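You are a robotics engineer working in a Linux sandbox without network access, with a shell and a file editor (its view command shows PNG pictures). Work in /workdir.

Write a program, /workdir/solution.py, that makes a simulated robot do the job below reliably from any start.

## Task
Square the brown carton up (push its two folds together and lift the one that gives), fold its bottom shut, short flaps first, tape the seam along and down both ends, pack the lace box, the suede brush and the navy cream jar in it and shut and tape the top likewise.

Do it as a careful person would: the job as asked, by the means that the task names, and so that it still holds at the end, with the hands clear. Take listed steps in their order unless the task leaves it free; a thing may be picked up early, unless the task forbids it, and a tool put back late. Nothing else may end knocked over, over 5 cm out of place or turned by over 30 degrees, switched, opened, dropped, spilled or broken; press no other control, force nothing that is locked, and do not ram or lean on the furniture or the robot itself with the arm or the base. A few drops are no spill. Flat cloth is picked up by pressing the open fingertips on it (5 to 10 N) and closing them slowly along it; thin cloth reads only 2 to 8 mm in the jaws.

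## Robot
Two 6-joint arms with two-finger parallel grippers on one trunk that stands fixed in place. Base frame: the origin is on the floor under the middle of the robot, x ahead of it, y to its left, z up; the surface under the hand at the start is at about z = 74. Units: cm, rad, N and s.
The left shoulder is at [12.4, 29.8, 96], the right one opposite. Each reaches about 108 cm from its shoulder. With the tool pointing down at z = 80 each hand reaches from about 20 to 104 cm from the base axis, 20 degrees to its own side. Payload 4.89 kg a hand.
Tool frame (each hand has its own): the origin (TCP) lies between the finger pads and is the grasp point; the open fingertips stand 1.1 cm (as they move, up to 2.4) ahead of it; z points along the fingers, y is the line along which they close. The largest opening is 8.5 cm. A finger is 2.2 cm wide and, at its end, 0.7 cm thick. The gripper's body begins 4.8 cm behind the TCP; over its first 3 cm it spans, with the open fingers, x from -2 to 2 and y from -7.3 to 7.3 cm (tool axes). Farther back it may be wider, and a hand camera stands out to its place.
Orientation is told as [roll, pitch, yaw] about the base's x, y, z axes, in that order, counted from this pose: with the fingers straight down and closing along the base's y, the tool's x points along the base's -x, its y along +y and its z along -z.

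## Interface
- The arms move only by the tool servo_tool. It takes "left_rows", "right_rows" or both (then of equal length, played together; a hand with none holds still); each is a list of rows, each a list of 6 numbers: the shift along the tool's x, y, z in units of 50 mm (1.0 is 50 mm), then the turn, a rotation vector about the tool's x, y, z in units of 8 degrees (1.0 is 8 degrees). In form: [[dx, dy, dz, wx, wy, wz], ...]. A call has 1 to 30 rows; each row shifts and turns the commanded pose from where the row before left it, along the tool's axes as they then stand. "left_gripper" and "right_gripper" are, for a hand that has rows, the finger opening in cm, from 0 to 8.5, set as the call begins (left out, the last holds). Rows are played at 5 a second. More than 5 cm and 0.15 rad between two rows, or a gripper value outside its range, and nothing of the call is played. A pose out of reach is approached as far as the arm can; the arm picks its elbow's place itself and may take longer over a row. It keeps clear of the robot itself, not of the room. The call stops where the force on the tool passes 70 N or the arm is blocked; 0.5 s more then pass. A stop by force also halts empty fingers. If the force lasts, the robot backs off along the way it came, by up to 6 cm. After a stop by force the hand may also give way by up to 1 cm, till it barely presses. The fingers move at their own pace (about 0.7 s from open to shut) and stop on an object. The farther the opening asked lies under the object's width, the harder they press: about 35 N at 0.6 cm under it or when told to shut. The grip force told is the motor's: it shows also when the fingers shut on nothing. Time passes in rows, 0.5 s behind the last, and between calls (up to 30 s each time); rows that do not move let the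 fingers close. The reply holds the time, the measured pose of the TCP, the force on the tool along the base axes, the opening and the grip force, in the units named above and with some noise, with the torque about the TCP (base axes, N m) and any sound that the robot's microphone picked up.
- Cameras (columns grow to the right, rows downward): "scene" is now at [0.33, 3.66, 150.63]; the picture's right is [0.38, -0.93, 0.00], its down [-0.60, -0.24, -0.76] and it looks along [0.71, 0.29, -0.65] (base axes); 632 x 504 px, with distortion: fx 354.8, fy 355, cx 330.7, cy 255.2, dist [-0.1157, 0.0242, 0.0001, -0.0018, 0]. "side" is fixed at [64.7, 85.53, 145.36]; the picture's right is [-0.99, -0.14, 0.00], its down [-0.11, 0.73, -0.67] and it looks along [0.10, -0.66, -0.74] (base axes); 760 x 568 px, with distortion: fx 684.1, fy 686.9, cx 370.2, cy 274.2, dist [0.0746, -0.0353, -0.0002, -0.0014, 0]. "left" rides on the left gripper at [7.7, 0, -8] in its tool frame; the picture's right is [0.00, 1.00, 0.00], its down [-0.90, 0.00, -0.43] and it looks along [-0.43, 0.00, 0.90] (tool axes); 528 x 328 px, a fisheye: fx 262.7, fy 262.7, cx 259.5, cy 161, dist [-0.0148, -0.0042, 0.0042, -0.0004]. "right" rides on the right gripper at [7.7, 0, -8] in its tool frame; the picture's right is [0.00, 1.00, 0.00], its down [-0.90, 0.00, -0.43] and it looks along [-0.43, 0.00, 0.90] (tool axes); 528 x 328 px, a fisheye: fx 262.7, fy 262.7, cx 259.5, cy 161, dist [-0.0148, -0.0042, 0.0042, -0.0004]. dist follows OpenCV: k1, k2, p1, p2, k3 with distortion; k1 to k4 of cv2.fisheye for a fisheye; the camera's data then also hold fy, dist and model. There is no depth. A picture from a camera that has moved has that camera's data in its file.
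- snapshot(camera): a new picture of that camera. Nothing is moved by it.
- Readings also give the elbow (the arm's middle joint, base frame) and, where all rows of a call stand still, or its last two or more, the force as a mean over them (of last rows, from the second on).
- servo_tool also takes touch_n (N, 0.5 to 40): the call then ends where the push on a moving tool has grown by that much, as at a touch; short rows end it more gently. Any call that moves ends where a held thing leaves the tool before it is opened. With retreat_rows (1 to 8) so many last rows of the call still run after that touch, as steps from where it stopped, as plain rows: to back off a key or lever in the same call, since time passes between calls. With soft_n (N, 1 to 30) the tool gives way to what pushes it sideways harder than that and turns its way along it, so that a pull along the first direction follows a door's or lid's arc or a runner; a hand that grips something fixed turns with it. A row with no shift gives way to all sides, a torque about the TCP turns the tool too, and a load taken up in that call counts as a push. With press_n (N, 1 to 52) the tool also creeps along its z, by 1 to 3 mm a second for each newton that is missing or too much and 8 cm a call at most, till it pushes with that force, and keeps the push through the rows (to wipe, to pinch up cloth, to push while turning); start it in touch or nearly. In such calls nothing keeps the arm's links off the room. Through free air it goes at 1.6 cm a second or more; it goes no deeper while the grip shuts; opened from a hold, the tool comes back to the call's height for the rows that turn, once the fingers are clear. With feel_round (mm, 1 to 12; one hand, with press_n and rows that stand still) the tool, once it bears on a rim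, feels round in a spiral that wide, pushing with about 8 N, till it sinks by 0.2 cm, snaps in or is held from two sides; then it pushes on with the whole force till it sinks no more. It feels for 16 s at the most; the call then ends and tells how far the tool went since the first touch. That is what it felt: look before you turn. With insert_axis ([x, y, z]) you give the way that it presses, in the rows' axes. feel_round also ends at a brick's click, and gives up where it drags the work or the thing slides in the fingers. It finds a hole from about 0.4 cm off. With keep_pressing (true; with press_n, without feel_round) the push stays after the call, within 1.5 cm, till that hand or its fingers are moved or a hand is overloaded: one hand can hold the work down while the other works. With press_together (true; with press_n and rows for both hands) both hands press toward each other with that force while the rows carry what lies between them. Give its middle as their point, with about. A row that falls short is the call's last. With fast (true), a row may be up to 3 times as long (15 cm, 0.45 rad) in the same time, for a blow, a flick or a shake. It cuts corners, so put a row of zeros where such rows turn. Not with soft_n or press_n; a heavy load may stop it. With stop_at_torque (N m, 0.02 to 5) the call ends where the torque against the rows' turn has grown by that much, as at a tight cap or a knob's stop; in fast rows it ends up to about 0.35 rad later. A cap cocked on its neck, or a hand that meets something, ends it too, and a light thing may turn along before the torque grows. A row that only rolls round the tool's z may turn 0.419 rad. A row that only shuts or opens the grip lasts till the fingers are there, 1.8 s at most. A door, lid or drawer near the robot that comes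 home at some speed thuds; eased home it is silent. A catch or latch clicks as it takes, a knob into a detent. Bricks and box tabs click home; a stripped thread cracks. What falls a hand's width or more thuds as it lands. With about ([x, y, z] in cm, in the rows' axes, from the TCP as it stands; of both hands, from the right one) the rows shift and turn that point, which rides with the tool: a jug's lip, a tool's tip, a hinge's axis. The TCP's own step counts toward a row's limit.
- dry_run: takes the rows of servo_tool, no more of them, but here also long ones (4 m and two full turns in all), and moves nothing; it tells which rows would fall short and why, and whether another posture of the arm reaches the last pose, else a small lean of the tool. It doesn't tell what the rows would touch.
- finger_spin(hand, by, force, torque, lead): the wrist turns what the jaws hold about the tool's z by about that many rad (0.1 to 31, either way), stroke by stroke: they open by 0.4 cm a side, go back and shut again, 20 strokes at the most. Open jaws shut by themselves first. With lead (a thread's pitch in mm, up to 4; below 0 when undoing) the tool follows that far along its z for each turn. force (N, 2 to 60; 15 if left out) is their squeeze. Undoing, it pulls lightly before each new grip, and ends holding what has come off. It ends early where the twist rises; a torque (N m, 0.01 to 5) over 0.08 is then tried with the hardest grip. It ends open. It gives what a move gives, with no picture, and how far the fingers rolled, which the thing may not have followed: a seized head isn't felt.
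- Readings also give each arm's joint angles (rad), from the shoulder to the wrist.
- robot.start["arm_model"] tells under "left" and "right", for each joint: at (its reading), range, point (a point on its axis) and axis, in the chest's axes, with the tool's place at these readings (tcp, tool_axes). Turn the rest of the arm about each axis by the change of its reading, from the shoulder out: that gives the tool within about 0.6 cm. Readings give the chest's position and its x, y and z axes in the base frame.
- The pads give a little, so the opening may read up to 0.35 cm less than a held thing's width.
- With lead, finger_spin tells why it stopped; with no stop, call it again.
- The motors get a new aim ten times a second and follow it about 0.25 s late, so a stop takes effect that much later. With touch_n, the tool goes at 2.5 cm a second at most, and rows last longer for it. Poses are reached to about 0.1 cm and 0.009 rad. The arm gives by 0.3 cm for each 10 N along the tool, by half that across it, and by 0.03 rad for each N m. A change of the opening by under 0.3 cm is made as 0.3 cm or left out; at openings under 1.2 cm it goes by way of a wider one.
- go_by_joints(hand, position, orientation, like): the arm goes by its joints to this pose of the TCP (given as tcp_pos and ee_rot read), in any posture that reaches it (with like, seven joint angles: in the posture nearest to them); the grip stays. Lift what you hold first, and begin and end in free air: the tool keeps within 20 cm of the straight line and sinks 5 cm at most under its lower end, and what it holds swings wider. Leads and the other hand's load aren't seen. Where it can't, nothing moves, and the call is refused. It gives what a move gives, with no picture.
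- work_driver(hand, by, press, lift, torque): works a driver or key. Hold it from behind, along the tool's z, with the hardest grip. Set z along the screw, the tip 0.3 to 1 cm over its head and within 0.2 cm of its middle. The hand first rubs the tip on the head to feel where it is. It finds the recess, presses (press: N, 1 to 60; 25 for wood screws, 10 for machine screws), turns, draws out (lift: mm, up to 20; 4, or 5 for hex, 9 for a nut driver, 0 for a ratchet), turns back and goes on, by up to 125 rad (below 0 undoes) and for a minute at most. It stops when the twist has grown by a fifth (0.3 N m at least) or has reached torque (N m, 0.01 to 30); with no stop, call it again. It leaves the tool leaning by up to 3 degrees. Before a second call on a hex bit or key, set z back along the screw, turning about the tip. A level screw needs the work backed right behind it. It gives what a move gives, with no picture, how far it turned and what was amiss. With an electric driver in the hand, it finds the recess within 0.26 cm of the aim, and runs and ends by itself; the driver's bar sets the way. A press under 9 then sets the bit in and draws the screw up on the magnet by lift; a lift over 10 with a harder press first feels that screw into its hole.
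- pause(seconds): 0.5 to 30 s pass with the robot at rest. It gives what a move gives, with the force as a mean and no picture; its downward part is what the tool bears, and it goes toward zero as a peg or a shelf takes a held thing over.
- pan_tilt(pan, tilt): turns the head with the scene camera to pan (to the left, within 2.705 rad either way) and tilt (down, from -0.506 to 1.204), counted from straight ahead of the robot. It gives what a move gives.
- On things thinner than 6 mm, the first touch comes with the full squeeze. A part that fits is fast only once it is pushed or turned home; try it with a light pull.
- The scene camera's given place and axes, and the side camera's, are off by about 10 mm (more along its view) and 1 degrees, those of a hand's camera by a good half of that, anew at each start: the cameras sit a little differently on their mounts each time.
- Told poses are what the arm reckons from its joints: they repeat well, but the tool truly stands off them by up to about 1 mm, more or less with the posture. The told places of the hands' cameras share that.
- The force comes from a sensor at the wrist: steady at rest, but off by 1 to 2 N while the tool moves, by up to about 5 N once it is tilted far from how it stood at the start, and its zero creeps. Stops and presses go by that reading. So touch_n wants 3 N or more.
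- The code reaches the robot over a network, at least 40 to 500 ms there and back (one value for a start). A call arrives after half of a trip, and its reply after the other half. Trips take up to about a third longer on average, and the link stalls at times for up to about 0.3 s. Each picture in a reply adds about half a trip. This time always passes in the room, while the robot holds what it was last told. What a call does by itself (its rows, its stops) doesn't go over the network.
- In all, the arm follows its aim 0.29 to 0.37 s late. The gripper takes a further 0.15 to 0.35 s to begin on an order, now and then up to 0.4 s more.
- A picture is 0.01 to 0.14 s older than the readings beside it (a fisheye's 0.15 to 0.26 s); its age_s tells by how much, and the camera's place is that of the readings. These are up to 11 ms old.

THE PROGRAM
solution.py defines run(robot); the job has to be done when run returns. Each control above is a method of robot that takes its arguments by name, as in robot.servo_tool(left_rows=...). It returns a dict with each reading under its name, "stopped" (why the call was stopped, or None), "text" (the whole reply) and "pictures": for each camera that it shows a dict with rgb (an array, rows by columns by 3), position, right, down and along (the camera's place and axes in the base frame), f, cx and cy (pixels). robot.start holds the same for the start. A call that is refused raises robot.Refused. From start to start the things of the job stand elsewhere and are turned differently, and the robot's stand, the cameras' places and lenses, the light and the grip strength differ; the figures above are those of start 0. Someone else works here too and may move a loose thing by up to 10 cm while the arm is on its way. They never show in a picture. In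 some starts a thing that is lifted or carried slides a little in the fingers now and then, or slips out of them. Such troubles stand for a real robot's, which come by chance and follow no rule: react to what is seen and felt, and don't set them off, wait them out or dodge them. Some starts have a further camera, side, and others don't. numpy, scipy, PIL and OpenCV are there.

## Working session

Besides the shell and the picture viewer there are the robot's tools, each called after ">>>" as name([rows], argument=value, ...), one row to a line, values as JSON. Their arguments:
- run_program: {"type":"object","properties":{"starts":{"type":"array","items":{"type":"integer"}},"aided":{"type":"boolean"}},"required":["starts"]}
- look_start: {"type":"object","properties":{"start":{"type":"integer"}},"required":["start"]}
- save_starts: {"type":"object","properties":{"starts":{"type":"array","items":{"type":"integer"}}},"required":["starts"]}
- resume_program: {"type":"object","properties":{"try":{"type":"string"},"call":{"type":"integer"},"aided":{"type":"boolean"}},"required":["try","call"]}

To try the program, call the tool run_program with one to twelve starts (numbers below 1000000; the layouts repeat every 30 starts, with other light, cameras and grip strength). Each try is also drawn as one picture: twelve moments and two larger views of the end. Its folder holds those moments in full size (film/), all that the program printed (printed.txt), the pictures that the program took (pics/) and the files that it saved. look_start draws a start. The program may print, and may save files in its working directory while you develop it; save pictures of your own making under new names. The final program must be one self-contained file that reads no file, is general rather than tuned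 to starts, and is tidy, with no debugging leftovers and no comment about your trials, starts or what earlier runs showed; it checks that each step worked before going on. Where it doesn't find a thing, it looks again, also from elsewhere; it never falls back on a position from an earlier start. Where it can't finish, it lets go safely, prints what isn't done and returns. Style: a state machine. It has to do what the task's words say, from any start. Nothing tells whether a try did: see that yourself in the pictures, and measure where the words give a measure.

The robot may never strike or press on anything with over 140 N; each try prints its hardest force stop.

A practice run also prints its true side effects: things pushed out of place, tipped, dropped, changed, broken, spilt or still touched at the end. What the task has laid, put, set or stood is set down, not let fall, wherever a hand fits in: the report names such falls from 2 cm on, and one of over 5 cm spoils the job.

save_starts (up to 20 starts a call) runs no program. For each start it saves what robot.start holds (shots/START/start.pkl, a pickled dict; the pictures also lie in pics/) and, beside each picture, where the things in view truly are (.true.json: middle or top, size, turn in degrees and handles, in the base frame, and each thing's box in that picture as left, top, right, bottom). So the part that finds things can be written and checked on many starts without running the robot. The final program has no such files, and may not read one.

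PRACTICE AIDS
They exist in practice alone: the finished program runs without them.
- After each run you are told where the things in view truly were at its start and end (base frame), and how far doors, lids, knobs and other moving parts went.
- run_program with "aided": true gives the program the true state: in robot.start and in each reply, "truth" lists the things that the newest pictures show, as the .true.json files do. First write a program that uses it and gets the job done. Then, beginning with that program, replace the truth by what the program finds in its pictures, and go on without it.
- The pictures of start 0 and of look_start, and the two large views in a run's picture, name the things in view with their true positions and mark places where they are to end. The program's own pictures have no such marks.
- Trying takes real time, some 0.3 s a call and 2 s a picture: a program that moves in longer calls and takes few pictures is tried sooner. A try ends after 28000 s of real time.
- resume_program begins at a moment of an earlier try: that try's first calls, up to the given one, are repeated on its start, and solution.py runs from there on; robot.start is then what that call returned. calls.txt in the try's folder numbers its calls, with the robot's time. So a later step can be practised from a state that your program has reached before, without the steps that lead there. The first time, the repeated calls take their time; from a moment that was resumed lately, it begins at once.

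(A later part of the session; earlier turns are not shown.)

```bash
cd /workdir && cat src/e_job.py | sed -n 1,420p
```

```text
# ---------------------------------------------------------------- the job

PARKED = {'left': (vec(46, 52, 106), DOWN), 'right': (vec(46, -22, 106), DOWN)}
HOLDING = pointing(20, 25) @ rot(EZ, 10)
FOLDING = rot(EY, -15) @ rot(EX, -35) @ rot(EZ, -90) @ DOWN


class Job:
    """What is known of the bench, and one method for each state; each returns the next state."""

    def __init__(self, robot):
        self.rig = Rig(robot, self.obstacles)
        self.mounts = {hand: np.zeros(6) for hand in SIDE}
        self.furniture = [region(48, 140, -80, 90, 14), region(93, 140, -80, 90, 32), region(-50, 140, 84, 120, 120)]
        self.edge = self.station = self.carton = self.stance = self.view = None
        self.things, self.shapes, self.fallen = {}, {}, set()
        self.gun_home = self.gun_view = self.gun_slide = None
        self.holding_flaps = False
        self.end = 'bottom'
        self.creased, self.packed, self.settled = set(), set(), set()
        self.done = set()
        self.visits = Counter()

    # ------------------------------------------------------------ what is where

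    def obstacles(self, *without):
        blocks = self.furniture + ([] if self.carton is None or 'carton' in without else [self.carton])
        without += tuple(hold.name for hold in self.rig.held.values() if hold)
        for name, block in self.things.items():
            if name not in without:
                blocks = blocks + (gun_blocks(block) if name == GUN else [block])
        return blocks

    def inside(self, block):
        return self.stance == 'top open' and self.carton.distance(block.at(z=5)) < 0

    def base(self, block):
        """How thick the card is that an item lies on."""
        return 0.6 if self.inside(block) else 1.2 * (self.stance == 'flat' and block.gap(self.carton) < -0.5)

    def headroom(self, block):
        """How far a hand has to rise from an item before it can travel."""
        return 21 if self.inside(block) else 5.5

    def around(self, name, block):
        """What a hand has to keep clear of at an item."""
        return self.obstacles('carton', name) + walls(self.carton) if self.inside(block) else self.obstacles(name)

    def set_carton(self, stance, x, y, yaw=0.0):
        self.stance, self.carton = stance, Block(x, y, yaw, *STANCES[stance][:3])

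    def picture(self, hand):
        return self.rig.picture(hand).mounted(self.mounts[hand])

    def look(self, hand, target, distance, bearing=0, slant=0, spins=range(0, 360, 30)):
        """A picture of the target from as near the wished direction as the arm safely gets."""
        rig = self.rig
        wish = rot(rot(EZ, bearing) @ EY, slant) @ EZ
        ways = [(0, 0)] + list(itertools.product((10, 20, 30, 42, 55), range(0, 360, 30)))
        options = [(viewpoint(target, distance, lean, toward, spin), rot(rot(EZ, toward) @ EY, lean) @ EZ)
                   for lean, toward in ways for spin in spins]
        q = joints(hand, [pose for pose, _ in options], 1.0)
        effort = np.linalg.norm((q - joints(hand, [rig.aim[hand]], None)) * (1, 1, 1, 1, 1, 0.4), axis=1)
        cost = effort + 5 * np.array([np.linalg.norm(direction - wish) for _, direction in options])
        for index in np.argsort(np.nan_to_num(cost, nan=1e3))[:np.isfinite(cost).sum()]:
            pose, direction = options[index]
            sight = target + np.linspace(3, distance, 12)[:, None] * direction
            hidden = self.carton is not None and self.carton.distance(target) > 1 > self.carton.distance(sight).min()
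            if not hidden and q[index, 3] < 0.5 and rig.clearance(hand, q[index, None], hand_balls(8.5))[0] > 3:
                rig.travel(hand, pose, 8.5)
                return self.picture(hand)
        raise Trouble(f'the {hand} camera has no view of {target.round()}')

    def sight_carton(self, *stances):
        """Looks for the carton in one of the stances and notes where it is."""
        last = self.carton
        for bearing, slant, distance in ((180, 0, 28), (150, 25, 30), (210, 25, 36)):
            distance += 8 * (stances[0] == 'flat')
            view = self.look('left', last.at(z=STANCES[stances[0]][2]), distance, bearing, slant,
                             last.yaw + vec(-20, 0, 20, 160, 200))
            area, yaws = last._replace(length=26, width=26), last.yaw + np.arange(-36, 37, 6)
            fits = {stance: locate([view], carton_shape(stance), area, yaws, 1.4) for stance in stances}
            stance, fit = max(fits.items(), key=lambda pair: pair[1].support)
            unmoved = stance == self.stance and math.dist(fit[:2], last[:2]) < 1 and abs(fit.yaw - last.yaw) < 4
            if fit.support > (0.4 if unmoved and slant else 0.6):  # bent flaps spoil a part of the outline
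                self.set_carton(stance, *fit[:3])
                self.view = view
                return self.carton
        raise Trouble(f'the carton is not seen {stances[0]}')

    def recognise(self, name, views, area):
        """Notes where a thing is, and how it lies, if the views show it within the area."""
        lies, taken = [GUN_LIE] if name == GUN else ITEMS[name].lies[:1], []
        if name in ITEMS and (name in self.fallen or area is self.carton):
            lies, taken = ITEMS[name].lies, [self.things[other] for other in earlier_items(name)]
        fits = [(locate(views, lie.shape, area, lie.yaws, taken=taken), lie) for lie in lies]
        fit, lie = max(fits, key=lambda pair: pair[0].support - pair[1].least_support)
        if fit.support > lie.least_support:
            self.things[name], self.shapes[name] = Block(*fit[:3], *lie.size), lie.shape
        return bool(fit.support > lie.least_support)

    def bench(self, name):
        """The part of the table where a thing may lie."""
        return region(self.edge, self.edge + 44, *((35, 85) if name == GUN else (-25, 60)))

    def find(self, name):
        """Looks closely at a thing: where it was last, then from other sides, then all over the table."""
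        def look_into_carton(bearing, slant):
            view = self.look('left', self.carton.at(z=self.carton.height), 21, bearing, slant / 2.5)
            return self.recognise(name, [view], self.carton)

        def seen_closely(bearing, slant, again=True):
            last = self.things[name]
            if self.inside(last):
                return look_into_carton(bearing, slant)
            target = last.at(-4 * (name == GUN), 0, last.height)
            view = self.look('left', target, 32 if name == GUN else 25, bearing, slant)
            if not self.recognise(name, [view], Block(*target[:2], 0, 28, 28, 0)):
                return False
            return not again or math.dist(last[:2], self.things[name][:2]) < 4 or seen_closely(180, 0, False)

        if name in self.things and any(seen_closely(*way) for way in ((180, 0), (120, 25), (240, 25))):
            return self.things[name]
        if name in ITEMS and self.stance == 'top open' and look_into_carton(180, 0):
            return self.things[name]
        for x, y in ((12, 0), (30, 5), (30, 35), (15, 58)):
            view = self.look('left', vec(self.edge + x, y, TABLE), 36)
            if self.recognise(name, [view], self.bench(name)) and seen_closely(180, 0, False):
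                return self.things[name]
        raise Trouble(f'the {name} is not found')

    def park(self, hand):
        if np.linalg.norm(self.rig.pose(hand)[0] - PARKED[hand][0]) > 3:
            self.rig.travel(hand, PARKED[hand], 8.5)

    # ------------------------------------------------------------ finding everything

    def survey(self):
        """Finds the bench and the things on it, and the true places of the cameras from the flat carton."""
        stops = {'left': (((76, 34), 42, 20, 180, 0), ((80, 52), 38, 10, 180, -90),
                          ((80, 22), 38, 8, 180, -165), ((84, 10), 34, 15, 170, 100)),
                 'right': (((78, 16), 40, 25, 215, 20), ((78, 16), 38, 15, 230, -120), ((78, 20), 38, 20, 240, 110))}
        views, fits, again = {}, {}, self.visits['survey'] - 1
        for hand, other in (('right', 'left'), ('left', 'right')):
            self.park(other)
            views[hand] = []
            for target, distance, slant, bearing, spin in stops[hand]:
                self.rig.travel(hand, viewpoint(vec(*target, TABLE), distance + 2 * again, slant + 4 * again, bearing, spin))
                views[hand].append(self.rig.picture(hand))
            shape = carton_shape('flat')
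            rough = locate(views[hand], shape, region(58, 102, 8, 50), range(-45, 46, 5), 1.6)
            self.mounts[hand] = np.zeros(6)
            fits[hand] = refine(views[hand], shape, np.array(rough[:3]), (2, 1.2, 0.7, 0.5), self.mounts[hand])
            if fits[hand].support < 0.65:
                raise Trouble(f'the {hand} camera does not show the flat carton')
        self.edge, contrast = table_edge(views['left'] + views['right'])
        if contrast < 2.5:
            raise Trouble('the edge of the table is not seen')
        mat = mat_edge(views['left'] + views['right'], self.edge)
        self.furniture = surroundings(self.edge, mat)
        self.set_carton('flat', *fits['left'][:3])
        for name in (*ITEMS, GUN):
            if not self.recognise(name, views['left'], self.bench(name)):
                self.find(name)
        self.station = work_place(self.edge, mat)
        return 'align'

    # ------------------------------------------------------------ making room

    def berth(self, flat):
        """Where the flat carton should lie: square to the table's edge, where both arms reach its folds."""
        x, gun = self.edge + 4.5, gun_blocks(self.things[GUN])

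        def merit(y):
            way = [flat._replace(x=flat.x + (x - flat.x) * k, y=flat.y + (y - flat.y) * k, yaw=flat.yaw * (1 - k))
                   for k in (0.2, 0.4, 0.6, 0.8, 1)]
            items = min(block.gap(self.things[name]) for block in way for name in ITEMS)
            tool = min(block.gap(part) for block in way + [region(x - 4, x + 4, y + 20, y + 23.5)] for part in gun)
            return min(items, 1) + 3 * min(tool, 1) - 0.05 * abs(y - self.station[1] - 3)

        return flat._replace(x=x, y=max(np.arange(20, 42, 0.5), key=merit), yaw=0.0)

    def align(self):
        """Draws the flat carton to its berth under the fingertips of both hands."""
        rig = self.rig
        flat = self.sight_carton('flat')
        goal = self.berth(flat)
        if abs(goal.x - flat.x) < 1.5 and abs(goal.y - flat.y) < 2.5 and abs(flat.yaw) < 3:
            return 'gather'
        touch = {'left': ((-1.5, 12, 1.1), rot(EY, -10) @ DOWN), 'right': ((-1.5, -13, 1.3), rot(EZ, 40) @ rot(EY, -30) @ DOWN)}

        def tips(block, height):
            return {hand: shifted(fingertip(block.at(*at), axes), 0, 0, height) for hand, (at, axes) in touch.items()}

        for hand, pose in tips(flat, 6).items():
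            rig.travel(hand, pose, 0)
        rig.move(**tips(flat, 0.5), rest=3)
        for hand in SIDE:
            rig.press(hand, -EZ, 6, 1.6, rig.force(hand))
        depth = {hand: rig.aim[hand][0][2] - pose[0][2] for hand, pose in tips(flat, 0).items()}
        lag = 0.6 * unit(goal.at() - flat.at() + 1e-3)
        rig.move(**{hand: shifted(pose, *lag[:2], depth[hand]) for hand, pose in tips(goal, 0).items()}, step=1.2, rest=2)
        self.carton = goal
        rig.move(**tips(goal, 7))
        self.park('right')
        return 'align'

    def way_in(self, block, pose):
        """The poses that lead to an item: along the fingers or, into the carton, straight down."""
        if self.inside(block):
            return [shifted(pose, 0, 0, up) for up in (self.headroom(block), 15, 11, 8, 5, 2.5, 0)]
        return [backed(pose, back) for back in (7, 3, 0)]

    def grasps(self, block, hands, tilts, blocks, margin=0.0, wrist=0.0):
        """The ways to take or leave an item that are in reach and clear of the blocks, best first."""
        options, found = list(itertools.product(range(0, 360, 15 if block.length < 5 else 180), tilts)), {}
        poses = [on_item(block, spin, tilt, self.base(block)) for spin, tilt in options]
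        ways = [self.way_in(block, pose) + [shifted(pose, 0, 0, 5.5)] for pose in poses]
        for hand, play in itertools.product(hands, (2.8, 1.4, 0.9)[:2 + self.inside(block)]):
            gaps, heights = (self.rig.clearances(hand, ways, block.width + play, solids, 0.5 + margin)
                             for solids in (blocks, [TABLETOP]))
            for index in np.flatnonzero(np.minimum(gaps - margin / 2, heights) > 0.2):
                grasp = Grasp(hand, *options[index], block.width + play)
                twist = abs(joints(hand, [poses[index]])[0, 5] - wrist)
                askew = abs(wrap(grasp.spin, 90)) / 15 * (block.length > block.width)
                cost = abs(grasp.tilt) / 20 + 0.3 * twist + askew - play + 0.5 * (hand == 'right') - min(gaps[index], 2)
                if askew < play:
                    found.setdefault(grasp[:3], (cost, grasp))
        return [grasp for _, grasp in sorted(found.values())]

    def packing_grasps(self, name, block, margin=0.0):
        """The ways to take an item when its turn comes, with the open carton standing by."""
        carton = Block(*self.station, 0.0, *STANCES['top open'][:3]) if self.stance == 'flat' else self.carton
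        blocks = self.obstacles('carton', name, *earlier_items(name)) + [carton._replace(length=19.5, width=26.5)]
        blocks = self.around(name, block) if self.inside(block) else blocks
        return self.grasps(block, ['left'], [ITEMS[name].tilt], blocks, margin, math.radians(ITEMS[name].spin))

    def well_placed(self, name, block, margin=0.0):
        """Whether an item is out of the way of the work on the carton and can be taken for packing."""
        x, y = self.station
        zones = [region(x - 30, x + 11.5, y - 19.5, y + 25)]
        if self.stance == 'flat':
            zones += [region(x - 30, self.carton.x + 7.5, min(self.carton.y - 26.5, y - 22), y), self.carton]
        return all(block.gap(zone) > margin for zone in zones) and bool(self.packing_grasps(name, block, margin))

    def relocate(self, name):
        """Carries an item to a free place beside or behind the carton. Tells whether there is a way."""
        block, blocks = self.things[name], self.obstacles(name)
        ways = {}
        for grasp in self.grasps(block, SIDE, range(-55, 36, 5), self.around(name, block)):
            ways.setdefault((grasp.hand, grasp.tilt), grasp)
        yaws = range(0, 180 if block.length > block.width else 1, 30)
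        spots = [block._replace(x=x, y=y, yaw=yaw) for x in self.edge + np.arange(7, 37, 1.5) for y in range(-10, 50, 2)
                 for yaw in yaws if ways and math.dist((x, y), SHOULDER[:2]) < 94]
        spots.sort(key=lambda spot: math.dist(spot[:2], block[:2]) + math.dist(spot[:2], SHOULDER[:2]))
        for spot in spots:
            if (all(spot.gap(other) > (3.2 if other.height < 5 else 2) for other in blocks)
                    and self.well_placed(name, spot, 0.8)):
                for grasp in ways.values():
                    for there in self.grasps(spot, [grasp.hand], [grasp.tilt], blocks):
                        self.packed.discard(name)
                        self.pick(name, grasp)
                        self.put(there.hand, on_item(spot, there.spin, there.tilt, 0), there.opening)
                        self.things[name] = spot
                        return True
        return False

    def pull_ends(self, name, blocks):
        """The places that an item can be slid to, those where it can be taken first."""
        block = self.things[name]
        goal = self.slot(name)[:2] if self.inside(block) else SHOULDER[:2]
        ends = []
        for length, bearing in itertools.product((10, 6, 3, 1.5), range(0, 360, 20)):
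            trail = [block._replace(x=block.x + k * length * cos(bearing), y=block.y + k * length * sin(bearing))
                     for k in (0.3, 0.55, 0.8, 1)]
            if trail[-1].x > self.edge + 5 and all(part.gap(other) > min(0.3, block.gap(other) - 0.1)
                                                    for part in trail for other in blocks):
                stuck = not self.grasps(trail[-1], ['left'], range(-30, 31, 10), blocks, 0.6)
                off = math.dist(trail[-1][:2], goal)
                if not stuck or off < math.dist(block[:2], goal) - 1.5:
                    ends.append((stuck, off, trail[-1]))
        return [end for _, _, end in sorted(ends)]

    def pull(self, name):
        """Slides an item under the shut fingers toward a place where it can be taken. Tells whether there is a way."""
        rig, block = self.rig, self.things[name]
        blocks, spare = self.around(name, block), (block.length - block.width) / 2
        outward = math.degrees(math.atan2(*(block.at() - SHOULDER)[1::-1]))
        starts = [fingertip(block.at(along, 0, self.base(block) + block.height),
                            pointing(outward + swerve, dip) @ rot(EZ, spin))
                  for along in (0, spare, -spare) for swerve in sorted(range(-150, 181, 30), key=abs)
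                  for dip in (60, 70, 80, 50, 40, 32, 22) for spin in (0, 14, -14, 90, -90, 180)]
        rises = np.linspace(0, self.headroom(block) - 2, 7)
        gaps = rig.clearances('left', [[shifted(start, 0, 0, up) for up in rises] for start in starts], 0, blocks, 0.4)
        starts = [start for start, gap in zip(starts, gaps) if gap > 0.4]
        for end in self.pull_ends(name, blocks) if starts else []:
            shift = end.at() - block.at()
            ways = [[shifted(start, *shift / 2)] + [shifted(start, *shift[:2], up) for up in rises] for start in starts]
            for index in np.flatnonzero(rig.clearances('left', ways, 0, blocks + [TABLETOP], 0.4) > 0.4):
                start = starts[index]
                rig.travel('left', shifted(start, 0, 0, rises[-1]), 0)
                zero = rig.feel('left')
                rig.move(left=shifted(start, 0, 0, -1), step=0.5, touch_n=4)
                rig.feel('left')
                rig.press('left', -EZ, 4.5, 1.5, zero)
                rig.move(left=shifted(rig.aim['left'], *shift), step=0.8, rest=2)
                self.things[name] = end
                rig.move(left=ways[index][-1], step=2)
                rig.grip('left', 8.5)
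                return True
        return False

    def gather(self):
        """Moves the items that lie in the way, or too far off to be packed past the standing carton."""
        misplaced = [name for name in ITEMS if not self.well_placed(name, self.things[name])]
        if not misplaced:
            return 'square'
        for action, name in itertools.product((self.relocate, self.pull), sorted(misplaced, key=lambda name: self.things[name].x)):
            if self.well_placed(name, self.find(name)) or action(name):
                self.park('right')
                self.find(name)
                return 'gather'
        raise Trouble(f'there is no way to move the {misplaced[0]}')

    # ------------------------------------------------------------ taking and putting

    def pick(self, name, grasp):
        rig, hand, block = self.rig, grasp.hand, self.things[name]
        if hand == 'right':
            self.park('left')
        pose, headroom = on_item(block, grasp.spin, grasp.tilt, self.base(block)), self.headroom(block)
        rig.travel(hand, self.way_in(block, pose)[0], grasp.opening)
        if refine([self.picture(hand)], self.shapes[name], np.array(block[:3]), (0.8,)).support < 0.4:
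            raise Trouble(f'the {name} is no longer where it was')
        if rig.move(**{hand: pose}, step=0.5, touch_n=10):
            pose = shifted(rig.aim[hand], 0, 0, 0.5)
            if name not in self.fallen:  # one that has fallen may lie on top of something
                raise Trouble(f'the fingers meet something beside the {name}')
            rig.move(**{hand: pose})
        rig.grip(hand, min(block.width, block.height) - 1.2)
        if min(abs(rig.opening(hand) - size) for size in (block.width, block.height)) > 0.75:
            rig.grip(hand, grasp.opening)
            raise Trouble(f'the {name} is not in the fingers')
        middles = [block.at(x * (block.length - block.width) / 2, 0, self.base(block) + block.height / 2) - pose[0]
                   for x in (-1, 0, 1)]
        balls = np.c_[middles @ pose[1], [max(block.width, block.height) / 2 + 0.2] * 3]
        rig.held[hand] = Hold(name, rig.opening(hand), balls, pose, grasp.opening, headroom)
        rig.move(**{hand: shifted(pose, 0, 0, headroom)}, step=1.5)

    def put(self, hand, pose, opening, headroom=5.5, slack=1.6):
        """Lowers a held thing till it stands, lets go and draws the hand back."""
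        rig = self.rig
        rig.travel(hand, shifted(pose, 0, 0, headroom))
        rig.move(**{hand: shifted(pose, 0, 0, -1.5)}, step=0.5, touch_n=5)
        if rig.pose(hand)[0][2] > pose[0][2] + slack:
            raise Trouble(f'the {rig.held[hand].name} meets something on its way down')
        rig.held[hand] = None
        rig.grip(hand, opening)
        rig.move(**{hand: shifted(pose, 0, 0, headroom)}, step=2)

    def put_back(self, hand):
        name, _, _, pose, opening, headroom = self.rig.held[hand]
        if name == GUN:
            self.rig.travel(hand, shifted(self.on_gun(self.gun_home, vec(0, 0, 0)), 0, 0, 7))
            self.watch_gun()
            pose, self.things[GUN] = self.on_gun(self.gun_home, vec(0, 0, 0)), self.gun_home
        self.put(hand, pose, opening, headroom, math.inf)

    # ------------------------------------------------------------ squaring and turning the carton

    def square(self):
        """Pushes the two folds together, lifts the one that gives and bends the walls past upright."""
        rig = self.rig
        flat = self.sight_carton('flat')
        if abs(flat.x - self.edge - 4.5) > 2 or abs(flat.yaw) > 4:
            return 'align'
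        stop, fold = flat.at(0, 20.45, 0.15), flat.at(0, -20.45, 0.9)
        rig.travel('left', two_fingers('left', stop + (0, 0.7, 7), 0), 6)
        rig.travel('right', one_jaw(fold + (0, -0.9, 7), 25), 8.5)
        if rig.move(left=two_fingers('left', stop + (0, 0.7, 1.5), 0), right=one_jaw(fold + (0, -0.9, 1.5), 25), touch_n=12):
            raise Trouble('a hand meets something beside the folds', 'gather')
        rig.move(left=two_fingers('left', stop + (0, 0.7, 0), 0), right=one_jaw(fold + (0, -0.9, 0), 25), step=0.5, rest=3)
        zero = rig.force('right')
        rig.move(left=two_fingers('left', stop - (0, 0.3, 0), 0), right=one_jaw(fold + (0, 0.7, 0), 25), step=0.5, rest=3)
        if (zero - rig.force('right'))[1] < 3:
            raise Trouble('the folds are not between the fingers')
        slide = stop[1] - 12 - self.station[1]

        def raised(angle):
            part = float(np.clip((angle - 30) / 50, 0, 1))
            shift = vec(0, -slide * part, 0)
            return (two_fingers('left', stop + shift + (0, -0.3, 1.1 * part), 34 * part),
                    one_jaw(fold + shift + (0, 16.9 - 16.2 * cos(angle), 15.3 * sin(angle)), 25 + angle / 4.5))

        def bent(angle, deeper=0.0):
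            hinge = vec(flat.x, self.station[1] - 12, TABLE + 0.3)
            return shifted(on_corner(hinge, angle, 90 - angle / 2, min(30, angle / 2 - 32)), 0, 0, -deeper)

        left, right = map(list, zip(*map(raised, range(5, 101, 5))))
        self.set_carton('squared', flat.x, self.station[1])
        rig.move(left=left, right=right + [bent(102)], step=1, turn=4, rest=3)
        rig.press('right', -EZ, 16, 2.5, zero)
        deeper = (bent(102)[0] - rig.aim['right'][0])[2]
        rig.move(left=[shifted(rig.aim['left'], 0, 3, 1.5), shifted(rig.aim['left'], -6, 16, 20)])
        rig.move(right=[bent(angle, deeper * (127 - angle) / 25) for angle in (108, 114, 119, 124)], step=1.5)
        stopped = rig.move(right=[bent(angle) for angle in range(127, 151, 4)], step=0.4, touch_n=15)
        rig.move(right=[bent(angle) for angle in range(132, 91, -5)], step=1.5)
        rig.move(right=[shifted(rig.aim['right'], 0, -2, 1.5), shifted(rig.aim['right'], -3, -10, 6)], step=1.5)
        self.sight_carton('squared', 'flat')
        if not stopped or self.stance != 'squared':
            raise Trouble('the carton has not opened', 'square' if self.stance == 'flat' else 'stand')
        self.done.add('square the carton up')
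        return 'stand'

    def tip(self, after, x):
        """Takes the carton by its ends between both hands and turns its near side up."""
        rig, carton = self.rig, self.carton
        start, end = carton.at(STANCES[self.stance][3], 0, STANCES[self.stance][4]), vec(x, self.station[1], TABLE + STANCES[after][4])
```

```bash
cd /workdir && cat src/e_job.py | sed -n 420,800p
```

```text
        start, end = carton.at(STANCES[self.stance][3], 0, STANCES[self.stance][4]), vec(x, self.station[1], TABLE + STANCES[after][4])
        offset = vec(0, 0, 0) if self.stance == 'bottom shut' else vec(-0.5, 0, 1.0)

        def hands(angle, gap, lift):
            part = angle / 90
            middle = start + (end - start) * part
            middle[2] = TABLE + lift + (start[2] - TABLE) * cos(angle) + (end[2] - TABLE) * sin(angle)
            turn = rot(EZ, carton.yaw * (1 - part)) @ rot(EY, angle)
            return {hand: two_fingers(hand, middle + turn @ (offset + (0, side * (12.3 + gap), 0)), 32, turn @ rot(EY, -70))
                    for hand, side in SIDE.items()}

        for hand, pose in hands(0, 5, 3).items():
            rig.travel(hand, pose, 6)
        rig.move(**hands(0, 3.5, 0), rest=3)
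        zero = {hand: rig.force(hand) for hand in SIDE}

        def squeeze():
            return sum((rig.force(hand) - zero[hand])[1] * side for hand, side in SIDE.items()) / 2

        gap = -0.2
        rig.move(**hands(0, gap, 0), step=0.6, rest=3)
        while squeeze() < 8 and gap > -1.2:
            gap -= max(0.1, (10 - squeeze()) * 0.035)
            rig.move(**hands(0, gap, 0), rest=3)
        if squeeze() < 8:
            rig.move(**hands(0, 4, 0))
            raise Trouble('the carton is not between the hands')
        way = [hands(angle, gap, 1.5) for angle in range(0, 91, 6)]
        rig.move(**{hand: [poses[hand] for poses in way] for hand in SIDE}, step=2.2, rest=3)
        rig.move(**hands(90, gap, -1.2), step=0.3, touch_n=4)
        rig.move(**{hand: [shifted(rig.aim[hand], 0, side * out, up) for out, up in ((1.5, 0), (5, 2))]
                    for hand, side in SIDE.items()}, step=1)
        self.set_carton(after, x - STANCES[after][3], self.station[1])

    def stand(self):
        """Stands the squared carton on its top flaps."""
        self.sight_carton('squared', 'bottom open')
        if self.stance == 'squared':
            self.tip('bottom open', self.station[0])
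        return 'short_flaps'

    def lay_over(self):
        """First half of turning the carton upright."""
        self.sight_carton('bottom shut')
        self.tip('on its side', self.edge + 7)
        return 'set_upright'

    def set_upright(self):
        self.sight_carton('on its side')
        self.tip('top open', self.station[0])
        self.end = 'top'
        return 'pack'

    # ------------------------------------------------------------ flaps

    def rim(self):
        return STANCES[self.end + ' open'][4] + HALF_WALL

    def short_flaps(self):
        """Bends both short flaps far in, so that they spring back to lie flat."""
        rig = self.rig
        carton = self.sight_carton(self.end + ' open')
        turn = rot(EZ, carton.yaw)

        def pose(hand, angle):
            side = SIDE[hand]
            axes = (turn @ rot(EY, -18 * (hand == 'right')) @ rot(EX, -side * np.interp(angle, [100, 150, 175], [25, 14, 4]))
                    @ rot(EZ, -side * 90) @ DOWN)
            return on_flap(carton.at(2, side * 12.1, self.rim() - 0.4), -side * turn @ EY, angle,
                           np.interp(angle, [90, 150], [5.5, 4.5]), axes)

        for hand in SIDE:
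            rig.travel(hand, shifted(pose(hand, -30), 0, SIDE[hand], 2), 0)
        deepest = 152 if self.end in self.creased else 165
        self.creased.add(self.end)
        rig.move(**{hand: [pose(hand, angle) for angle in np.linspace(-15, deepest, 20)] for hand in SIDE}, step=1.5, rest=3)
        behind = max(np.linalg.norm(rig.pose(hand)[0] - rig.aim[hand][0]) for hand in SIDE)
        rig.move(**{hand: [pose(hand, 145), pose(hand, 125), pose(hand, 100), shifted(pose(hand, 80), 0, 0, 3),
                           shifted(pose(hand, 80), -3, 9 * side, 6)] for hand, side in SIDE.items()}, step=2)
        if behind > 1.2:
            raise Trouble('a short flap does not fold in')
        return 'long_flaps'

    def long_flaps(self):
        """Folds both long flaps down and leaves the right hand holding them."""
        rig = self.rig
        self.park('right')
        carton = self.sight_carton(self.end + ' half shut', self.end + ' shut')
        turn, rim = rot(EZ, carton.yaw), self.rim()
        self.set_carton(self.end + ' half shut', *carton[:3])

        def hands(angle):
            return {'left': on_flap(carton.at(8.7, 1, rim), -turn @ EX, angle, 6.5, turn @ FOLDING),
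                    'right': on_flap(carton.at(-8.7, 1, rim), turn @ EX, angle, 6.5, turn @ HOLDING)}

        def sweep(*angles):
            return {hand: [hands(angle)[hand] for angle in np.linspace(*angles)] for hand in SIDE}

        rig.travel('right', shifted(hands(-20)['right'], -2, -2, 2), 0)
        rig.travel('left', shifted(hands(-20)['left'], 1, 8, 4), 0)
        rig.move(**hands(-20), step=2, rest=3)
        zero = {hand: rig.force(hand) for hand in SIDE}
        if rig.move(**sweep(-15, 65, 11), step=0.5, touch_n=17):
            rig.move(**{hand: shifted(rig.aim[hand], 2.5 * side, 0, 0) for hand, side in SIDE.items()}, step=1)
            raise Trouble('the long flaps jam', 'short_flaps')
        rig.move(**sweep(72, 88, 3), step=1, rest=2)
        rig.move(right=[fingertip(carton.at(x, y, rim + 0.8), turn @ HOLDING) for x, y in ((-1, 1), (1.8, 1.5))],
                 left=shifted(hands(90)['left'], *(4 * turn @ EY)), step=1.2, rest=3)
        rig.press('right', -EZ, 12, 2.5, zero['right'])
        self.set_carton(self.end + ' shut', *carton[:3])
        self.holding_flaps = True
        rig.move(left=[shifted(rig.aim['left'], 0, 3, 4), shifted(rig.aim['left'], -2, 12, 8)])
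        rig.grip('left', 8.5)
        return 'take_gun'

    def release_flaps(self):
        rig = self.rig
        if self.holding_flaps:
            self.holding_flaps = False
            rig.move(right=[shifted(rig.aim['right'], 0, 0, 3), shifted(rig.aim['right'], -8, -8, 8)], step=2)

    # ------------------------------------------------------------ tape

    def on_gun(self, gun, pivot):
        """The pose that holds the lying gun, turned about a point of it if the wrist's range asks for that."""
        for turn in range(25):
            axes = rot(EZ, gun.yaw - turn)
            pose = self.despite_slide((gun.at(*pivot) + axes @ (GUN_GRIP - pivot), axes @ GUN_TOOL))
            if reachable('left', [pose, shifted(pose, -2, 0, 8)]):
                return pose
        raise Trouble('the handle of the tape gun is out of reach')

    def grasp_gun(self, gun):
        rig = self.rig
        self.gun_slide = np.zeros(3), np.eye(3)
        pose = self.on_gun(gun, GUN_GRIP)
        rig.travel('left', shifted(pose, -2, 0, 8), 6)
        fit = refine([self.picture('left')], GUN_SHAPE, np.array(gun[:3]), (0.8, 0.5))
        if fit.support < 0.4 or math.dist(fit[:2], gun[:2]) > 1:
            raise Trouble('the tape gun is no longer where it was')
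        if rig.move(left=[shifted(pose, 0, 0, 4), pose], step=0.5, touch_n=10):
            raise Trouble('the fingers meet something beside the handle of the tape gun')
        rig.grip('left', 0)
        if abs(rig.opening('left') - 2.2) > 0.5:
            rig.grip('left', 6)
            raise Trouble('the tape gun is not in the fingers')
        self.gun_home = self.gun_home or gun
        rig.held['left'] = Hold(GUN, rig.opening('left'), np.c_[in_hand(GUN_BALLS), GUN_BALLS[:, 3]], pose, 6, 5.5)
        rig.move(left=shifted(pose, 0, 0, 0.6), rest=2)
        self.gun_view = self.picture('left')
        rig.move(left=shifted(pose, 0, 0, 7), step=1.5)

    def watch_gun(self, most=180):
        """Looks how far the gun has slid in the jaws since it was grasped."""
        self.gun_slide = shift, turn = slide(self.gun_view, self.picture('left'), 'red', in_hand(GUN_MARKS))
        balls = np.c_[in_hand(GUN_BALLS) @ turn.T + shift, GUN_BALLS[:, 3]]
        self.rig.held['left'] = self.rig.held['left']._replace(balls=balls)
        if turn[0, 0] < cos(most):
            raise Trouble('the tape gun has turned in the fingers')

    def despite_slide(self, pose):
        shift, turn = self.gun_slide
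        return pose[0] - pose[1] @ turn.T @ shift, pose[1] @ turn.T

    def take_gun(self):
        self.sight_carton(self.end + ' shut')
        self.grasp_gun(self.find(GUN))
        return 'tape'

    def with_gun(self, along, height, lean, aside=0.0):
        """The pose that has the roller's axis at a place over the seam; the gun leans toward the far end."""
        carton = self.carton
        turn = rot(EZ, carton.yaw)
        nose, flank = turn @ vec(0, -sin(lean), -cos(lean)), -turn @ EX
        axes = np.column_stack([nose, np.cross(flank, nose), flank])
        roller = carton.at(aside, along, carton.height + height)
        return self.despite_slide((roller - axes @ (GUN_ROLLER - GUN_GRIP), axes @ GUN_TOOL))

    def tape(self):
        """Rolls one strip up the right end, along the seam and down the left end, and cuts it."""
        rig, carton = self.rig, self.carton
        seam = rot(EZ, carton.yaw) @ EY
        zeros = {}
        rig.travel('left', self.with_gun(12, 8, 55, 7))
        self.watch_gun(8)
        for along, lean in ((12, 55), (0, 25), (-12, 5)):
            rig.move(left=self.with_gun(along, 7, lean, 7), step=3, rest=4)
            zeros[lean] = rig.force('left')
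        rig.move(left=[self.with_gun(-16, 5, -8, 5), self.with_gun(-17.5, 2, -18), self.with_gun(-15.5, -5.5, -20)], step=2.5, rest=4)
        zeros[-20] = rig.force('left')
        rig.sync('left')
        self.watch_gun()

        def roll(direction, stops, reach):
            """Presses the roller on and rolls it through the stops; returns how far off the surface was."""
            depth = 0.0
            for along, height, lean in stops:
                pose = self.with_gun(along, height, lean)
                rig.move(left=shifted(pose, *(depth * direction)), step=1.2, turn=3, rest=3)
                zero = [np.interp(lean, sorted(zeros), [zeros[key][axis] for key in sorted(zeros)]) for axis in range(3)]
                rig.press('left', direction, 7, reach, np.array(zero))
                depth = (rig.aim['left'][0] - pose[0]) @ direction

        rig.heard.clear()
        roll(seam, [(-14.2, height, -20) for height in (-5.5, -3, -0.2)], 3.5)
        rig.move(left=[self.with_gun(*stop) for stop in ((-12.9, 1.2, -18), (-12.3, 2.1, -12), (-11.3, 2.1, 0))], step=1, turn=3)
        roll(-EZ, [(-11, 1.5, 5), (-9, 1.5, 12)], 3)
        if not any('rip' in sound for sound in rig.heard):
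            raise Trouble('no tape comes off the roll')
        zero = rig.force('right') - (0, 0, 12)
        axes = rig.aim['right'][1]
        rig.move(right=[shifted(rig.aim['right'], -1, -0.5, 1.8), fingertip(carton.at(-5.5, 0, carton.height + 1), axes),
                        fingertip(carton.at(-5.5, 0, carton.height), axes)], step=2, rest=3)
        rig.press('right', -EZ, 12, 3, zero)
        roll(-EZ, [(along, 1.0, np.interp(along, [-11, -4, 11.3], [5, 25, 55])) for along in (-9, -4, 1, 6, 11.3)], 3)
        rig.move(left=[self.with_gun(*stop, 55) for stop in ((12.2, 1.1), (13.3, 0.9), (14, 0.1))], step=1)
        roll(-seam, [(14, -0.8, 55), (14, -3, 55), (14, -5.5, 55)], 3.5)
        depth = rig.aim['left'][0] - self.with_gun(14, -5.5, 55)[0]
        for lean in (47, 43, 40, 37):
            if not any('snap' in sound for sound in rig.heard):
                rig.move(left=shifted(self.with_gun(14, -5.5, lean), *depth), turn=2, rest=3)
        rig.move(left=[self.with_gun(16, -5.5, 42), self.with_gun(19, -2, 38)], step=1.5)
        return 'return_gun'

    def return_gun(self):
        """Lays the gun back and sees that it lies as it did."""
        if self.rig.held['left']:
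            self.put_back('left')
        gun, home = self.find(GUN), self.gun_home
        if math.dist(gun[:2], home[:2]) > 2.5 or abs(gun.yaw - home.yaw) > 20:
            self.grasp_gun(gun)
            return 'return_gun'
        self.gun_home = None
        return 'inspect'

    def inspect(self):
        """Checks that the flaps stay shut and that the strip lies along the seam and down both ends."""
        self.release_flaps()
        carton = self.sight_carton(self.end + ' shut')
        views = [self.view]
        for hand, side in SIDE.items():
            views.append(self.look(hand, carton.at(0, 9 * side, carton.height), 27, 90 * side + carton.yaw, 42))
            self.park(hand)
        parts = [('seam', views, [carton.at(x, y, carton.height) for x in (-0.9, 0.9) for y in np.arange(-11.5, 11.6, 0.5)])]
        parts += [(hand + ' end', [view], [carton.at(0, 12.3 * side, carton.height - down) for down in np.arange(0.5, 3.6, 0.25)])
                  for (hand, side), view in zip(SIDE.items(), views[1:])]
        for part, sights, points in parts:
            taped = np.max([np.prod(view.sample(view.likeness('orange'), np.array(points)), axis=0) for view in sights], axis=0)
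            if np.mean(taped > 0.35) < 0.85:
                raise Trouble(f'there is no tape on the {part}', 'long_flaps')
        self.done |= {f'fold the {self.end} shut', f'tape the {self.end}'}
        return 'lay_over' if self.end == 'bottom' else 'finish'

    # ------------------------------------------------------------ packing

    def slot(self, name):
        x, y, _ = self.carton.at(*ITEMS[name].slot)
        return self.things[name]._replace(x=x, y=y, yaw=self.carton.yaw)

    def crowds(self, name, other):
        """Whether an item takes up the slot of another or the room that the fingers need there."""
        block, slot = self.things[name], self.slot(other)
        return name != other and (block.gap(slot) < -1.5 or not self.grasps(slot, ['left'], [ITEMS[other].tilt], [block], -0.3))

    def in_the_way(self, name):
        """Whether an item in the carton hinders a short flap or an item that is still to be packed."""
        block, carton = self.things[name], self.carton
        if block.length < 5:
            block = block._replace(yaw=carton.yaw)
        across = np.abs((block.corners() - carton[:2]) @ rot(EZ, carton.yaw)[:2, 1]).max()
        swing = math.sqrt(FLAP ** 2 - (self.rim() - 1 - block.height) ** 2)
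        return across + swing > 12.3 or any(self.crowds(name, other) for other in ITEMS if other not in self.packed)

    def set_in(self, name, grasp):
        self.packed.discard(name)
        self.pick(name, grasp)
        slot, item = self.slot(name), ITEMS[name]
        pose = on_item(slot, item.spin, item.tilt, self.base(slot))
        self.put('left', pose, self.rig.held['left'].width + 1.1, self.headroom(slot))
        self.things[name] = slot
        self.packed.add(name)
        self.rig.grip('left', 8.5)

    def pack(self):
        """Sees how the things in the carton lie, and sets the next item down in its slot."""
        self.park('right')
        carton = self.sight_carton('top open')
        for name in [name for name in ITEMS if self.inside(self.things[name])]:
            if not (self.recognise(name, [self.view], carton) or name in self.packed):
                self.find(name)
        waiting = [name for name in ITEMS
                   if name not in self.settled and (name not in self.packed or self.in_the_way(name))]
        if not waiting:
            self.done |= {'pack the ' + name for name in ITEMS}
            return 'short_flaps'
        name = min(waiting, key=lambda name: any(self.crowds(other, name) for other in ITEMS))
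        block = self.find(name)
        inside, grasps = self.inside(block), self.packing_grasps(name, block)
        self.visits[name] += inside
        hopeful = not inside or self.visits[name] <= MOST_REPACKS
        if hopeful and grasps:
            self.set_in(name, grasps[0])
        elif not (hopeful and (not inside or self.in_the_way(name)) and (self.relocate(name) or self.pull(name))):
            if not inside:
                raise Trouble(f'there is no way to take the {name}')
            print(f'pack: the {name} stays as it lies in the carton')
            self.packed.add(name)
            self.settled.add(name)
        return 'pack'

    def finish(self):
        """Lets go of everything and takes both hands away."""
        self.release_flaps()
        for hand in SIDE:
            if self.rig.held[hand]:
                self.put_back(hand)
            self.park(hand)

    # ------------------------------------------------------------ when something goes wrong

    def draw_back(self, hand):
        """Lifts a hand off the things on the table."""
        rig = self.rig
        rig.sync(hand)
        things = self.obstacles()[len(self.furniture):]
        for _ in range(8 if things else 0):
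            steps = [shifted(rig.aim[hand], -back, 0, up) for back, up in ((0, 3), (2, 2), (3, 0))]
            steps = [step for step in steps if reachable(hand, [step], 0)]
            if not steps or rig.clearance(hand, joints(hand, [rig.aim[hand]], None), rig.balls(hand), things)[0] > 1.5:
                break
            rig.move(**{hand: steps[0]}, step=1.5)

    def recover(self):
        """Takes the hands clear, but for one that holds the flaps, and puts back what they still hold."""
        rig = self.rig
        for hand in filter(rig.lost, SIDE):
            name, rig.held[hand] = rig.held[hand].name, None
            x, y, _ = rig.pose(hand)[0] + (12 * (name == GUN), 0, 0)
            self.things[name] = self.things[name]._replace(x=x, y=y)
            self.fallen.add(name)
        for hand in ['left'] if self.holding_flaps else SIDE:
            self.draw_back(hand)
        for hand in SIDE:
            if rig.held[hand]:
                self.put_back(hand)
        if not self.holding_flaps:
            try:
                self.park('right')
            except Trouble:
                self.park('left')
                self.park('right')


Grasp = namedtuple('Grasp', 'hand spin tilt opening')
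STEPS = ['square the carton up', 'fold the bottom shut', 'tape the bottom', *('pack the ' + name for name in ITEMS),
         'fold the top shut', 'tape the top']
AFTER_TROUBLE = {'tape': 'take_gun'}
MOST_TROUBLES, MOST_VISITS, MOST_REPACKS = 8, 24, 5


def work(job, state):
    """Runs the states, with a recovery after each trouble, till the job is done or has to be given up."""
    troubles, troubled = Counter(), False
    while state:
        job.visits[state] += 1
        try:
            if troubled:
                job.recover()
            troubled, state = False, getattr(job, state)()
        except Trouble as trouble:
            print(f'{state}: {trouble}')
            troubles[state] += 1
            troubled, state = True, trouble.then or AFTER_TROUBLE.get(state, state)
        if state and (troubles[state] >= MOST_TROUBLES or job.visits[state] >= MOST_VISITS):
            state = None if state == 'finish' else 'finish'
    missing = [step for step in STEPS if step not in job.done]
    print('Not done: ' + ', '.join(missing) if missing else 'All done.')


def run(robot):
    work(Job(robot), 'survey')
```

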